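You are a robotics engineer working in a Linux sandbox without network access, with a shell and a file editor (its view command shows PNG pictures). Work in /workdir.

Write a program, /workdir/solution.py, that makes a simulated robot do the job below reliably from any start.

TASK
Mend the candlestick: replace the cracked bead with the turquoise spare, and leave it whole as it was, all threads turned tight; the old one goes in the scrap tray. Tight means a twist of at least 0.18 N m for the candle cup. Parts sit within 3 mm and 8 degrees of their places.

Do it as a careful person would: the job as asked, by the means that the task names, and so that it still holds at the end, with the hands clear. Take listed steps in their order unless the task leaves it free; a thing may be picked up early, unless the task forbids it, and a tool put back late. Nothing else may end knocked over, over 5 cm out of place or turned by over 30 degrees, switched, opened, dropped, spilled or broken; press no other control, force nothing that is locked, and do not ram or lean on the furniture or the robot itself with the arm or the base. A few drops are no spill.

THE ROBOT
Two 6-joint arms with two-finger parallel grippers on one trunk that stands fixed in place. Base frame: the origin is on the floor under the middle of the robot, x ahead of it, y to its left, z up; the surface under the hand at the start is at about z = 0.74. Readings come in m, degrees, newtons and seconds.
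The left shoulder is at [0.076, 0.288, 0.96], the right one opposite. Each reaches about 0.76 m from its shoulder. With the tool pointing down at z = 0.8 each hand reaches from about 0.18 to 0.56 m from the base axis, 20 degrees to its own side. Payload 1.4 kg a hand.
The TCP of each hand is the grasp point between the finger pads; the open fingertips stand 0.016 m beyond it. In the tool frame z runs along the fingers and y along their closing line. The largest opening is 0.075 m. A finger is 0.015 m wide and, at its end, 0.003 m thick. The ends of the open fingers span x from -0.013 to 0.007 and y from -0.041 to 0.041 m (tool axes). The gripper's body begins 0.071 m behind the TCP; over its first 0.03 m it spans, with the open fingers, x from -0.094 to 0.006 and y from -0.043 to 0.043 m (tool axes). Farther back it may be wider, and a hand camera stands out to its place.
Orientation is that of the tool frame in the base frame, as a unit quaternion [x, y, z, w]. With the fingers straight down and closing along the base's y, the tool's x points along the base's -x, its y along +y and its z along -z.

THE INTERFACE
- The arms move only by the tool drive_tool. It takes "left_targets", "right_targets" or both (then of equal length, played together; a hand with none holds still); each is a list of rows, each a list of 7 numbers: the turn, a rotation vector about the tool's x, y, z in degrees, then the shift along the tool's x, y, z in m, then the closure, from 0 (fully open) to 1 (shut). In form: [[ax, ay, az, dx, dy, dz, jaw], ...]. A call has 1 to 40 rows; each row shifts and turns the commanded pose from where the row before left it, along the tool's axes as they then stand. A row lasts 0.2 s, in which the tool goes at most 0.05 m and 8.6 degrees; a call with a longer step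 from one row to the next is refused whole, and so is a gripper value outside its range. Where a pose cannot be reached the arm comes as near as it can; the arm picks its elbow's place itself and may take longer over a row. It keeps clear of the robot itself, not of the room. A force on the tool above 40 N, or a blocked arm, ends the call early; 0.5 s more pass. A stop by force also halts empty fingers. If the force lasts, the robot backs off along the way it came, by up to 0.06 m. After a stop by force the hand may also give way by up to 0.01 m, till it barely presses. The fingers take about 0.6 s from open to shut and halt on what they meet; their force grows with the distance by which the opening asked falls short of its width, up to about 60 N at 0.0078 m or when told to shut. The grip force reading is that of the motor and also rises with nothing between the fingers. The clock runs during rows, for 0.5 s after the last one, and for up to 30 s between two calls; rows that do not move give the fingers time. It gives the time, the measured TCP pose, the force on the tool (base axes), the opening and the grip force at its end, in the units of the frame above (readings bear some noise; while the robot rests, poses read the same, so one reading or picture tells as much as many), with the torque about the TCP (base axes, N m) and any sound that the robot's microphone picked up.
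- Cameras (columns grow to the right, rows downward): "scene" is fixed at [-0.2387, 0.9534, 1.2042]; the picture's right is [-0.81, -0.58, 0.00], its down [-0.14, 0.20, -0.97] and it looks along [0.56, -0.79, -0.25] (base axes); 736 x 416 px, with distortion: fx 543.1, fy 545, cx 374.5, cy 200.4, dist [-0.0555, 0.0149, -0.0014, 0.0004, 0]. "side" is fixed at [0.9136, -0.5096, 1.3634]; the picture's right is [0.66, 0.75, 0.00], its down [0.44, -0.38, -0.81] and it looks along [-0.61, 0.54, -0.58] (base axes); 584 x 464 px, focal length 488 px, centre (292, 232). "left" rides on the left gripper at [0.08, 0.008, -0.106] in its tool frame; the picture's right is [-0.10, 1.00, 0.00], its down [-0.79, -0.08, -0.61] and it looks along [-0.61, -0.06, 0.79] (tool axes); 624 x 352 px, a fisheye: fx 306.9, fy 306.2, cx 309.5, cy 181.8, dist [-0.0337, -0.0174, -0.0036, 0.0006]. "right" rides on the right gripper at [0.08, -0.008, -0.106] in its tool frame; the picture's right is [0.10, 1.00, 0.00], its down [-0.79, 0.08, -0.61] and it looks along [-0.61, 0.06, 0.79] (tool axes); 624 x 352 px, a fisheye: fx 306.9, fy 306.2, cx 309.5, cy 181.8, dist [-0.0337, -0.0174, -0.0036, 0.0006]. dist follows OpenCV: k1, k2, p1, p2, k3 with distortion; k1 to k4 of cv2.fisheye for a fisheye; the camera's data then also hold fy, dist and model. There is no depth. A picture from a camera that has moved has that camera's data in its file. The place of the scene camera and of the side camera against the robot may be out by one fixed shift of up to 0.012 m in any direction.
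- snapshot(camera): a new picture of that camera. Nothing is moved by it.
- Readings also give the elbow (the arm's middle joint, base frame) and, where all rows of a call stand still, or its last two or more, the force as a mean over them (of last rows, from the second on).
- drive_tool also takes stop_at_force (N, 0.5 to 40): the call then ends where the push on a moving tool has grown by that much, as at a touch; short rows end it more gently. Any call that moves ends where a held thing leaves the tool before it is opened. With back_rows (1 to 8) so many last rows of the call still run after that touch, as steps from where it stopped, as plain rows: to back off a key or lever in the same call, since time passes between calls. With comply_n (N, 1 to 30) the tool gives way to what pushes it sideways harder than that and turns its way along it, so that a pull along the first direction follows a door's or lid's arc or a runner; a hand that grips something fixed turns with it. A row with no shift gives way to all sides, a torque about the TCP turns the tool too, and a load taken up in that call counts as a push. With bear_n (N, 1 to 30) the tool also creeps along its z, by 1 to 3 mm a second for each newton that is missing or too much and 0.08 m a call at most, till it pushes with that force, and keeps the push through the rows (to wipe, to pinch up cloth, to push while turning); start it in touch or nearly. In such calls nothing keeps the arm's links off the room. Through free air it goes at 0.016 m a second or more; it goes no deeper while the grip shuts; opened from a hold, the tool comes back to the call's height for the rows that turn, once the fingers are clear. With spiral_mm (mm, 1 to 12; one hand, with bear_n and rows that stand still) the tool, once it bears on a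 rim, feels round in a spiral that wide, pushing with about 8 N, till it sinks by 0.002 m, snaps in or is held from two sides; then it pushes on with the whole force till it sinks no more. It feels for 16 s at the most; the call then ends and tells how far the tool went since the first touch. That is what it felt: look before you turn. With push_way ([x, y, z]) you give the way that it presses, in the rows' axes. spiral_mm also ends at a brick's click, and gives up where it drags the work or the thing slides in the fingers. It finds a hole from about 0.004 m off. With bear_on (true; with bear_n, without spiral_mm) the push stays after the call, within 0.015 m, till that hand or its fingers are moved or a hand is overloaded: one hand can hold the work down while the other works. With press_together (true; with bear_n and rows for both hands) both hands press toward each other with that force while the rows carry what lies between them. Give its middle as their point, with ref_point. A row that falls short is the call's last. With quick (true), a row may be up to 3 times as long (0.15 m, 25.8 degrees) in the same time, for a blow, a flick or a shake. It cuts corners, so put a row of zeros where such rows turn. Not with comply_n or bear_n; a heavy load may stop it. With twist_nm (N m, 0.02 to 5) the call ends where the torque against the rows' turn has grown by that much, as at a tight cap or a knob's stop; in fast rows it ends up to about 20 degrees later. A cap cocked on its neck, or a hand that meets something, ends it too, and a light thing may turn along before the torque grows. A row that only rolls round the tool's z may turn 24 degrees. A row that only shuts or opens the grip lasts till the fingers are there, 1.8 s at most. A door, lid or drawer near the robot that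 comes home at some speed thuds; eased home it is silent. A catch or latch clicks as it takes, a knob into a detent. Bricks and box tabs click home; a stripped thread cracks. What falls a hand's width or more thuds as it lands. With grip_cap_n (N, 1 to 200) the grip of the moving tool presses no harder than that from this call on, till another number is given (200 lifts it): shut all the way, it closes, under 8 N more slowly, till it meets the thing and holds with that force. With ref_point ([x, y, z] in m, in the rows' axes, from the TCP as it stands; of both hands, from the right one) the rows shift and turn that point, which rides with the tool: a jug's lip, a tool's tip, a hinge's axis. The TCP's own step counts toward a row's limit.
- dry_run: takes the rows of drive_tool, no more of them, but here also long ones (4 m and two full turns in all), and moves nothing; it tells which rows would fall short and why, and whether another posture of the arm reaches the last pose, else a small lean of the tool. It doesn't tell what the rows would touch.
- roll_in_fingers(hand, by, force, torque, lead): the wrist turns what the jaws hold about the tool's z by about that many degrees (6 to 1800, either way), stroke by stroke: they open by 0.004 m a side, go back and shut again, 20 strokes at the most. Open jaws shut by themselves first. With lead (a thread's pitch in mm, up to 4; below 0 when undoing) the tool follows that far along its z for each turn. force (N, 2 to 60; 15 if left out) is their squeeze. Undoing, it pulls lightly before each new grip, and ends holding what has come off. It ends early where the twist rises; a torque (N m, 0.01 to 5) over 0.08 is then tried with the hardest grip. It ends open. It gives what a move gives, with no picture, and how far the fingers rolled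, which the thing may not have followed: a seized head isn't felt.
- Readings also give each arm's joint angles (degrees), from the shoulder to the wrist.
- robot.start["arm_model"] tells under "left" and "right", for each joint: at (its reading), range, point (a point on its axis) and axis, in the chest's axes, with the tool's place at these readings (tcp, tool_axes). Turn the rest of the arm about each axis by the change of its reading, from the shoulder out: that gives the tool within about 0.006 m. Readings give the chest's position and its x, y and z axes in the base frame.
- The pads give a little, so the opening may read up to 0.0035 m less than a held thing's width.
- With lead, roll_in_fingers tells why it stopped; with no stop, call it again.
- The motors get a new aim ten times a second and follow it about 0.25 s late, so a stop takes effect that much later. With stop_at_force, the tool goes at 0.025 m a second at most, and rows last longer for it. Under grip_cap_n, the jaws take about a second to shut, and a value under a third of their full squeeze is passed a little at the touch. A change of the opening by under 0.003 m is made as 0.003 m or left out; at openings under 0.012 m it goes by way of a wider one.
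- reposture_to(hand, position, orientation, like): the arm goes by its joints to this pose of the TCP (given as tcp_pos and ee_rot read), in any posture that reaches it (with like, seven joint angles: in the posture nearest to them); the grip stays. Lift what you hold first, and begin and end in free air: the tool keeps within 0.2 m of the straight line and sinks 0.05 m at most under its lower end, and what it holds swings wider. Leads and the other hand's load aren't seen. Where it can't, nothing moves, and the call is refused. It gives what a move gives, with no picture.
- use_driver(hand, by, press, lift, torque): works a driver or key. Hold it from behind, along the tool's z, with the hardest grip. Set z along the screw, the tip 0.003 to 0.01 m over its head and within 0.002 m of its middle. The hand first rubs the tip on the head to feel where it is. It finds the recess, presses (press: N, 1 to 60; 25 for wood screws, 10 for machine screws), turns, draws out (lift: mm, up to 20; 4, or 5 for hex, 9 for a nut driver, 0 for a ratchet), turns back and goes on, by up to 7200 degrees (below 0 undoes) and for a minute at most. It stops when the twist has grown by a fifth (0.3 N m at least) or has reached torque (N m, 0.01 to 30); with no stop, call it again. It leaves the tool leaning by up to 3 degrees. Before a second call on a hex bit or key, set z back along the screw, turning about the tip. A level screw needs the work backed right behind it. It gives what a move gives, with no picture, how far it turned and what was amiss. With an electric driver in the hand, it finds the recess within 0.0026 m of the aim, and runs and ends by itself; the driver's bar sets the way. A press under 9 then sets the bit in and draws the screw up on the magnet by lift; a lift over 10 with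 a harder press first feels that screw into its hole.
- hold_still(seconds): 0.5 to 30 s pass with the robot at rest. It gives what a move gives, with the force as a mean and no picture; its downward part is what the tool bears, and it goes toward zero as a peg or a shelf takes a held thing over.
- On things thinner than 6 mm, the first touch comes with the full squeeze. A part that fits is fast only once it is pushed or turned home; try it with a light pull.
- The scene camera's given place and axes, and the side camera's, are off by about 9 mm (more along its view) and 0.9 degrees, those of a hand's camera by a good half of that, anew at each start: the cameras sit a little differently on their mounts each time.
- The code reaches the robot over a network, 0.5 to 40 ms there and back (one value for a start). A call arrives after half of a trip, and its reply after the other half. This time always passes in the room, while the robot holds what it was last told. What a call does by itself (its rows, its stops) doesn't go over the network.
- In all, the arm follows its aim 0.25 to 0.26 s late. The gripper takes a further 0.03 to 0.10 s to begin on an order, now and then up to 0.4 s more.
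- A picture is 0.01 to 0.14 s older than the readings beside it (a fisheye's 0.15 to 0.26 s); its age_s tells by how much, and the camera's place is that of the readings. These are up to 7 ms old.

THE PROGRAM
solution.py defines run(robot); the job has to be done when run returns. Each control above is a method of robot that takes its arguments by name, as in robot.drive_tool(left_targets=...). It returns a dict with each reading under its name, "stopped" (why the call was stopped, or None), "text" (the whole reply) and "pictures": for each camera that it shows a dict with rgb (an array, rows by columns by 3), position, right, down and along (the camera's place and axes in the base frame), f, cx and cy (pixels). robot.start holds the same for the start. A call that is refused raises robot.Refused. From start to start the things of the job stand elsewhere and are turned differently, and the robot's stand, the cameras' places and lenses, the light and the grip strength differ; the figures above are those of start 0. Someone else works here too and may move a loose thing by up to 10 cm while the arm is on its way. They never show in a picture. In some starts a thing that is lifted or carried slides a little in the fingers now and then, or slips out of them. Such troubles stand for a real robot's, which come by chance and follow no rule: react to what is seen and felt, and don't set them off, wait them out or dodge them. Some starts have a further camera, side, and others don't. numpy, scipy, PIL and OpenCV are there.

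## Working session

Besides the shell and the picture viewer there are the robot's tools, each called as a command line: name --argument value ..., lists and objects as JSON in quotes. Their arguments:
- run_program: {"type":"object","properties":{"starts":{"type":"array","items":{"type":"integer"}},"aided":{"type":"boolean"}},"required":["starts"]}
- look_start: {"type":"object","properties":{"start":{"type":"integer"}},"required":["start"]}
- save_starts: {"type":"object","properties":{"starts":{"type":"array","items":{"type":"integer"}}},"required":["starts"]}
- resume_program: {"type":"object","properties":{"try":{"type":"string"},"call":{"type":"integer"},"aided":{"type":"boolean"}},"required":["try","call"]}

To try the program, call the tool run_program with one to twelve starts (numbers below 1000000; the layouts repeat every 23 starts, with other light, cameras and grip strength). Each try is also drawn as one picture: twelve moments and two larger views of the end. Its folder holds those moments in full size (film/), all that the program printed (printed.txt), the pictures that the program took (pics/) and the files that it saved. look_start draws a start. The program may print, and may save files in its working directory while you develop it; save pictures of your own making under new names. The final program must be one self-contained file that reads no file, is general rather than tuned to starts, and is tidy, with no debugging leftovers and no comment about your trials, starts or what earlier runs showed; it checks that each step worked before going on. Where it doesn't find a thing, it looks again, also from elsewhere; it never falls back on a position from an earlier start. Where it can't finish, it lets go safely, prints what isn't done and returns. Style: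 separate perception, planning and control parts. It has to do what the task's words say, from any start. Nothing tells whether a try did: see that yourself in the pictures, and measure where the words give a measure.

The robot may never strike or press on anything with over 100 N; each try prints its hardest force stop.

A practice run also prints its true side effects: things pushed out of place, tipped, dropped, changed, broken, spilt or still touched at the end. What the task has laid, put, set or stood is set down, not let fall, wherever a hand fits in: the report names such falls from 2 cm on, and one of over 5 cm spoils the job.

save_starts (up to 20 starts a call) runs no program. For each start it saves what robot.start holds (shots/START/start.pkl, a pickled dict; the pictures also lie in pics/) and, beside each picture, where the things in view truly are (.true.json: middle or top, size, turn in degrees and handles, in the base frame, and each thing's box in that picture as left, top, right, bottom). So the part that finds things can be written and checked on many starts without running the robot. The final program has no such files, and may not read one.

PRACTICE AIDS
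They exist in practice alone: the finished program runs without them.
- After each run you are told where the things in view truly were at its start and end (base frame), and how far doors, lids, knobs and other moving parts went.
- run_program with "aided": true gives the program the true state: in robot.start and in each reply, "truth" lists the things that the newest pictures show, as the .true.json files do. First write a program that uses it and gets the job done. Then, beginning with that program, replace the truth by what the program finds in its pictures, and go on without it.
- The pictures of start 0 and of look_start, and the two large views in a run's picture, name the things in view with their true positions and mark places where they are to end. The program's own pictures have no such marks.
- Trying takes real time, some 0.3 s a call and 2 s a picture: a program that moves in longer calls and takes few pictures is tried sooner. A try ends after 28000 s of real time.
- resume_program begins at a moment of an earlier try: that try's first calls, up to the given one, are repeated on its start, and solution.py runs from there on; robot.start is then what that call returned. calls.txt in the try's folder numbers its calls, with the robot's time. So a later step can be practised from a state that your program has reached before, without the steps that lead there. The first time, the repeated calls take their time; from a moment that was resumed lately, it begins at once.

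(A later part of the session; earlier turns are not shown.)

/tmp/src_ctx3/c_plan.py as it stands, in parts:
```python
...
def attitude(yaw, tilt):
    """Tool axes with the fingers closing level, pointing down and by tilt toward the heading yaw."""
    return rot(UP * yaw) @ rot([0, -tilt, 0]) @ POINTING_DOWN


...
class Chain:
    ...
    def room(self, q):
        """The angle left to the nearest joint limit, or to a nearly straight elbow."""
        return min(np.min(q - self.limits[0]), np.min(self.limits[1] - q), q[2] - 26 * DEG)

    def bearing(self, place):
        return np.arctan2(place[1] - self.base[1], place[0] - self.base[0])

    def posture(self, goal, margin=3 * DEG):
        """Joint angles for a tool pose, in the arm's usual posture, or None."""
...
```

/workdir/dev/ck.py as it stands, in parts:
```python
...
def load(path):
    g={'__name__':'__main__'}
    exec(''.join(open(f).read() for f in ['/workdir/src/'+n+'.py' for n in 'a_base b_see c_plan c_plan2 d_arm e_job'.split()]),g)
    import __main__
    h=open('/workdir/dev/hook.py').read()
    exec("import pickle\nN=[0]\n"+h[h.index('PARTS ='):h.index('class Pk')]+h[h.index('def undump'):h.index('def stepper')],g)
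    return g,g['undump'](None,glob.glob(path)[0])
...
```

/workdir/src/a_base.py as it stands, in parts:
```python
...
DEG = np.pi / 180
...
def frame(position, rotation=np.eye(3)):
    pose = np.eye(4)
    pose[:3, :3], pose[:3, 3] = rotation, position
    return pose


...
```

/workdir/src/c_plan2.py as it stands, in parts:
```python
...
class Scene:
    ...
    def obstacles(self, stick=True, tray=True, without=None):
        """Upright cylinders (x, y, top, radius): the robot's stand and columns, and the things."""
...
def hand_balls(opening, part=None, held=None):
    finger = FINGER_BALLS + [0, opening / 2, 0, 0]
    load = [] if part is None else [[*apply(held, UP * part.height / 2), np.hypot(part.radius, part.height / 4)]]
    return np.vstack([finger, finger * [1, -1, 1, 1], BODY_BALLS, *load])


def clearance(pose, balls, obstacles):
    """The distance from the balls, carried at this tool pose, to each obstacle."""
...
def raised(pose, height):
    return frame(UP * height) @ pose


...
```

View /workdir/pics/z.png

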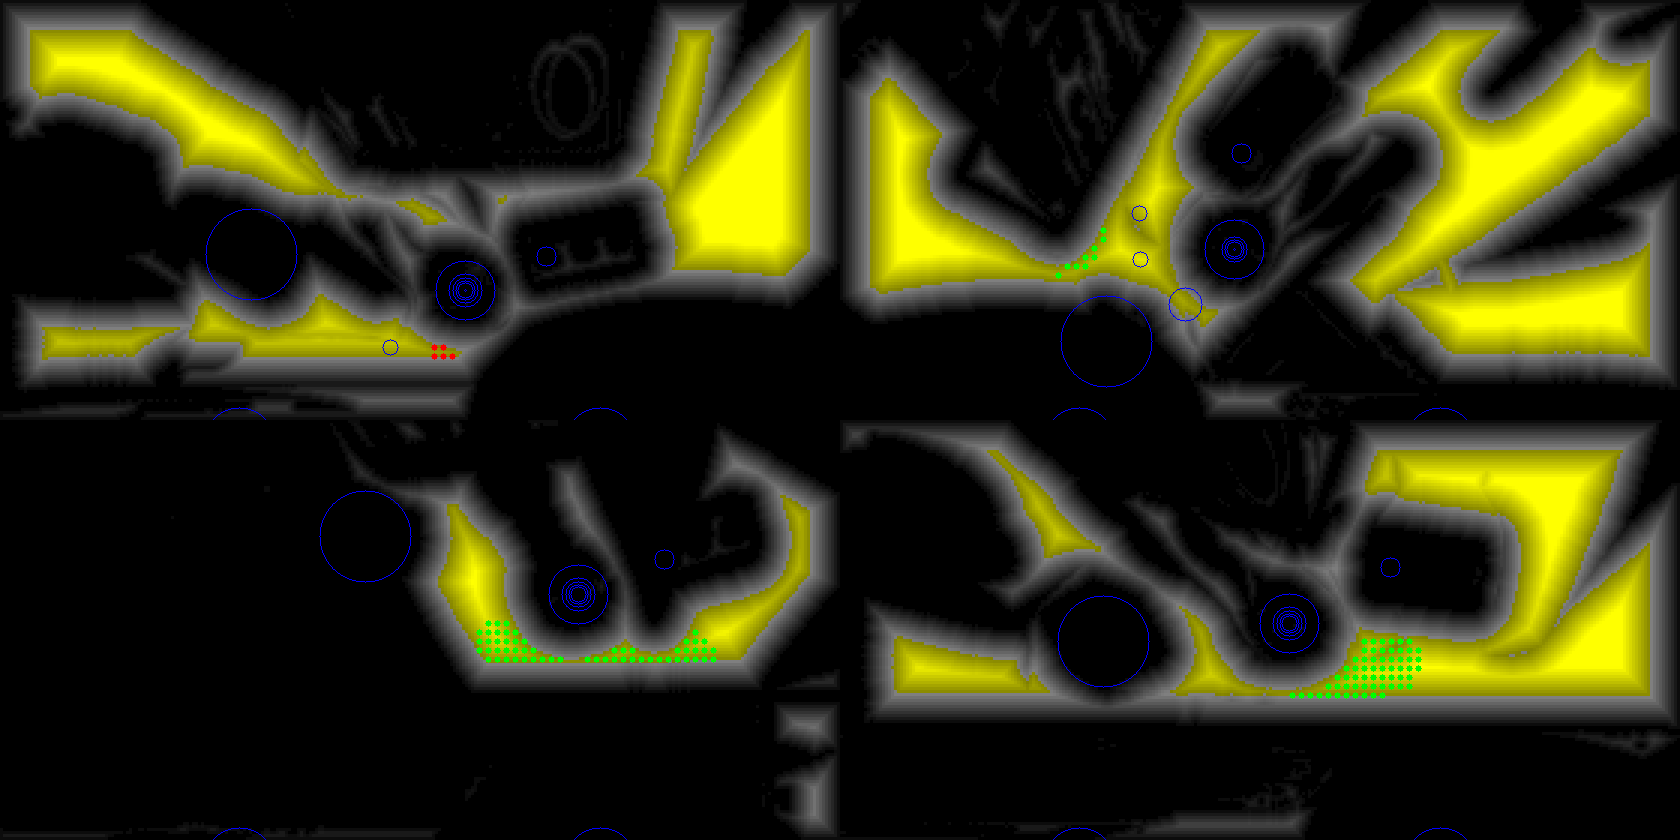

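View /workdir/runs/030_start151/film.png

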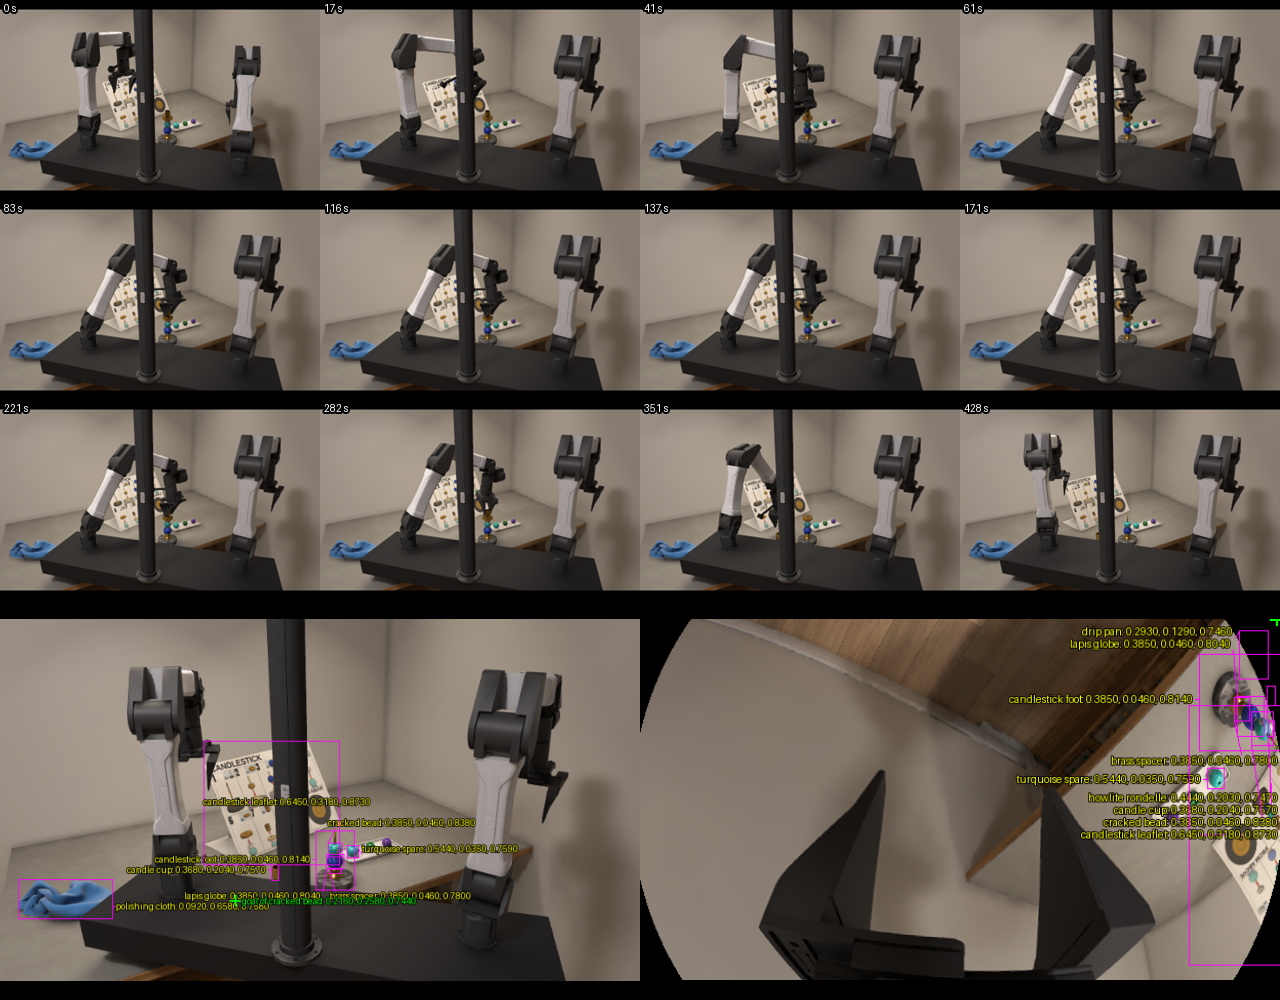

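```bash
cd /workdir && cat > dev/v4.py <<'E'
from dev.ck import *
S,job=load('runs/030_start151/ck211.pkl');globals().update({k:v for k,v in S.items() if k[0]!='_'});sc=job.scene;a=job.arms[0]
np.set_printoptions(precision=0,suppress=True,linewidth=200)
print(np.degrees(a.chain.limits),a.chain.base*1e3)
obs=sc.obstacles(tray=False);balls=hand_balls(.048)
for pl in ([.216,.258],[.24,.245]):
  print(pl)
  for t in (14,0,-10,-20,-30):
    o=[]
    for sw in (0,30,60,80,-30,-60,-80):
        p=frame([*pl,.765],attitude(a.chain.bearing(pl)+sw*DEG,t*DEG))
        r=[]
        for e in (p,raised(p,.07)):
            q=a.chain.posture(e,-1)
            r.append((clearance(e,balls,obs).min()*1e3,-99 if q is None else a.chain.room(q)/DEG))
        o.append(np.min(r,0))
    print(t,*o, np.degrees(a.chain.posture(frame([*pl,.765],attitude(a.chain.bearing(pl),t*DEG)),-1)))
E
python3 -m dev.v4; grep -rn "NEAREST\|stand" dev/*.md notes* 2>/dev/null | head
```

```text
[[-148.  -88.    2.  -88.    2. -118.]
 [ 173.  118.  175.   88.  178.  118.]] [ 60. 300. 919.]
[0.216, 0.258]
14 [-59.  12.] [-60.  12.] [-34.  14.] [-5. 15.] [-30.  12.] [12. 14.] [ 8. 15.] [ 15.   1. 163.   3.  89.  -6.]
0 [-35.  25.] [-36.  24.] [-17.  21.] [ 6. 18.] [-14.  24.] [17. 21.] [ 5. 18.] [ 15.  13. 150.  18.  89.  -6.]
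-10 [-16.  34.] [-17.  33.] [-2. 27.] [15. 22.] [ 0. 33.] [20. 27.] [ 4. 22.] [ 15.  22. 141.  28.  89.  -6.]
-20 [ 5. 34.] [ 5. 35.] [14. 34.] [25. 27.] [16. 36.] [22. 34.] [ 2. 27.] [ 15.  31. 131.  38.  89.  -6.]
-30 [23. 26.] [27. 28.] [31. 34.] [33. 33.] [21. 29.] [24. 35.] [ 1. 33.] [ 15.  41. 122.  48.  89.  -6.]
[0.24, 0.245]
14 [-34.  18.] [-37.  18.] [-13.  20.] [16. 21.] [-4. 18.] [35. 20.] [30. 21.] [ 17.   6. 157.   3.  89.  -6.]
0 [-11.  31.] [-13.  30.] [ 5. 27.] [27. 24.] [12. 30.] [40. 27.] [26. 24.] [ 17.  17. 144.  20.  89.  -6.]
-10 [ 8. 40.] [ 7. 39.] [20. 33.] [37. 28.] [25. 39.] [43. 33.] [24. 28.] [ 17.  26. 134.  31.  89.  -6.]
-20 [26. 32.] [28. 34.] [37. 39.] [47. 33.] [27. 34.] [45. 39.] [23. 33.] [ 17.  35. 124.  41.  89.  -6.]
-30 [ 6. 23.] [14. 26.] [54. 33.] [58. 39.] [ 9. 26.] [26. 33.] [22. 39.] [ 17.  44. 115.  52.  89.  -6.]
```

```bash
cd /workdir && cat > dev/wb.py <<'E'
import cv2,numpy as np,glob,sys
np.set_printoptions(precision=2,suppress=True,linewidth=200)
def old(rgb):
    coarse = cv2.GaussianBlur(rgb, (0, 0), 2)[::4, ::4].reshape(-1, 3)
    level = coarse.mean(1)
    grey = coarse[(level > 0.3 * np.percentile(level, 90)) & (np.ptp(coarse, axis=1) < 0.35 * level)]
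    return np.median(grey if len(grey) else coarse, axis=0)
def new(rgb):
    pixels = cv2.GaussianBlur(rgb, (0, 0), 2)[::4, ::4].reshape(-1, 3) + 1
    level = pixels.mean(1)
    tint = np.log(pixels[:, ::2] / pixels[:, 1:2])
    weights = np.minimum(level / np.percentile(level, 75), 1) ** 2
    counts, *edges = np.histogram2d(*tint.T, 40, [[-0.4, 0.4]] * 2, weights=weights)
    peak = np.unravel_index(np.argmax(cv2.GaussianBlur(counts, (0, 0), 1.2)), counts.shape)
    usual = np.linalg.norm(tint - (np.array(peak) * 0.02 - 0.39), axis=1) < 0.07
    return np.median(pixels[usual & (level > 0.3 * np.percentile(level, 90))], axis=0)
for d in sorted(glob.glob('runs/029*')+glob.glob('runs/030*')):
    fs=sorted(glob.glob(d+'/pics/*_right.png') if '151' not in d else glob.glob(d+'/pics/*_left.png'))
    fs=fs[:30]+fs[30::3];o=[]
    for f in (old,new):
        W=np.array([f(cv2.imread(x)[...,::-1].astype(np.float32)) for x in fs]);T=np.log(W[:,::2]/W[:,1:2]);m=np.median(T,0);e=np.linalg.norm(T-m,axis=1);l=W.mean(1)/np.median(W.mean(1))
        o+=[m,np.sort(e)[-3:],np.sort(l)[[0,1,-1]],'|']
    print(d[-3:],*o,fs[np.argmax(e)][-14:])
E
python3 dev/wb.py
```

```text
115 [ 0.08 -0.1 ] [0.01 0.01 0.01] [0.91 0.92 1.09] | [ 0.08 -0.1 ] [0.01 0.01 0.01] [0.91 0.93 1.1 ] | /338_right.png
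116 [ 0.08 -0.13] [0.01 0.01 0.01] [0.79 0.86 1.1 ] | [ 0.08 -0.13] [0.01 0.01 0.01] [0.8  0.86 1.1 ] | /237_right.png
117 [ 0.06 -0.11] [0.01 0.01 0.01] [0.81 0.89 1.11] | [ 0.06 -0.11] [0.01 0.01 0.01] [0.9  0.91 1.1 ] | /224_right.png
118 [ 0.05 -0.1 ] [0.02 0.02 0.02] [0.81 0.86 1.16] | [ 0.05 -0.1 ] [0.02 0.02 0.02] [0.88 0.89 1.15] | /753_right.png
139 [ 0.05 -0.07] [0.01 0.01 0.01] [0.83 0.85 1.14] | [ 0.05 -0.07] [0.01 0.01 0.01] [0.84 0.85 1.13] | /276_right.png
142 [ 0.07 -0.09] [0.01 0.01 0.02] [0.86 0.87 1.16] | [ 0.07 -0.09] [0.01 0.02 0.02] [0.86 0.87 1.16] | /429_right.png
143 [ 0.04 -0.09] [0.01 0.01 0.02] [0.9  0.9  1.11] | [ 0.04 -0.09] [0.01 0.01 0.01] [0.9  0.9  1.11] | /276_right.png
144 [ 0.08 -0.1 ] [0.01 0.02 0.02] [0.86 0.87 1.14] | [ 0.08 -0.1 ] [0.01 0.01 0.02] [0.85 0.86 1.13] | /451_right.png
150 [ 0.08 -0.1 ] [0.02 0.02 0.02] [0.85 0.87 1.11] | [ 0.09 -0.1 ] [0.02 0.02 0.02] [0.85 0.86 1.12] | /431_right.png
151 [ 0.12 -0.15] [0.01 0.01 0.01] [0.87 0.88 1.22] | [ 0.12 -0.15] [0.01 0.01 0.01] [0.88 0.89 1.2 ] | s/041_left.png
152 [ 0.11 -0.14] [0.01 0.01 0.01] [0.84 0.88 1.17] | [ 0.11 -0.14] [0.01 0.01 0.02] [0.84 0.88 1.17] | /589_right.png
153 [ 0.12 -0.09] [0.13 0.14 0.15] [0.5  0.69 1.53] | [ 0.23 -0.2 ] [0.02 0.02 0.02] [0.8  0.91 1.21] | /211_right.png
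155 [ 0.04 -0.11] [0.01 0.01 0.01] [0.86 0.87 1.13] | [ 0.04 -0.11] [0.01 0.01 0.01] [0.86 0.87 1.13] | /412_right.png
157 [ 0.09 -0.13] [0.02 0.02 0.02] [0.83 0.85 1.11] | [ 0.09 -0.13] [0.01 0.01 0.02] [0.83 0.85 1.11] | /282_right.png
158 [ 0.08 -0.11] [0.02 0.02 0.02] [0.86 0.88 1.13] | [ 0.08 -0.11] [0.02 0.02 0.02] [0.86 0.88 1.15] | /223_right.png
160 [ 0.09 -0.11] [0.01 0.01 0.02] [0.83 0.85 1.09] | [ 0.09 -0.11] [0.01 0.02 0.02] [0.84 0.91 1.08] | /194_right.png
```

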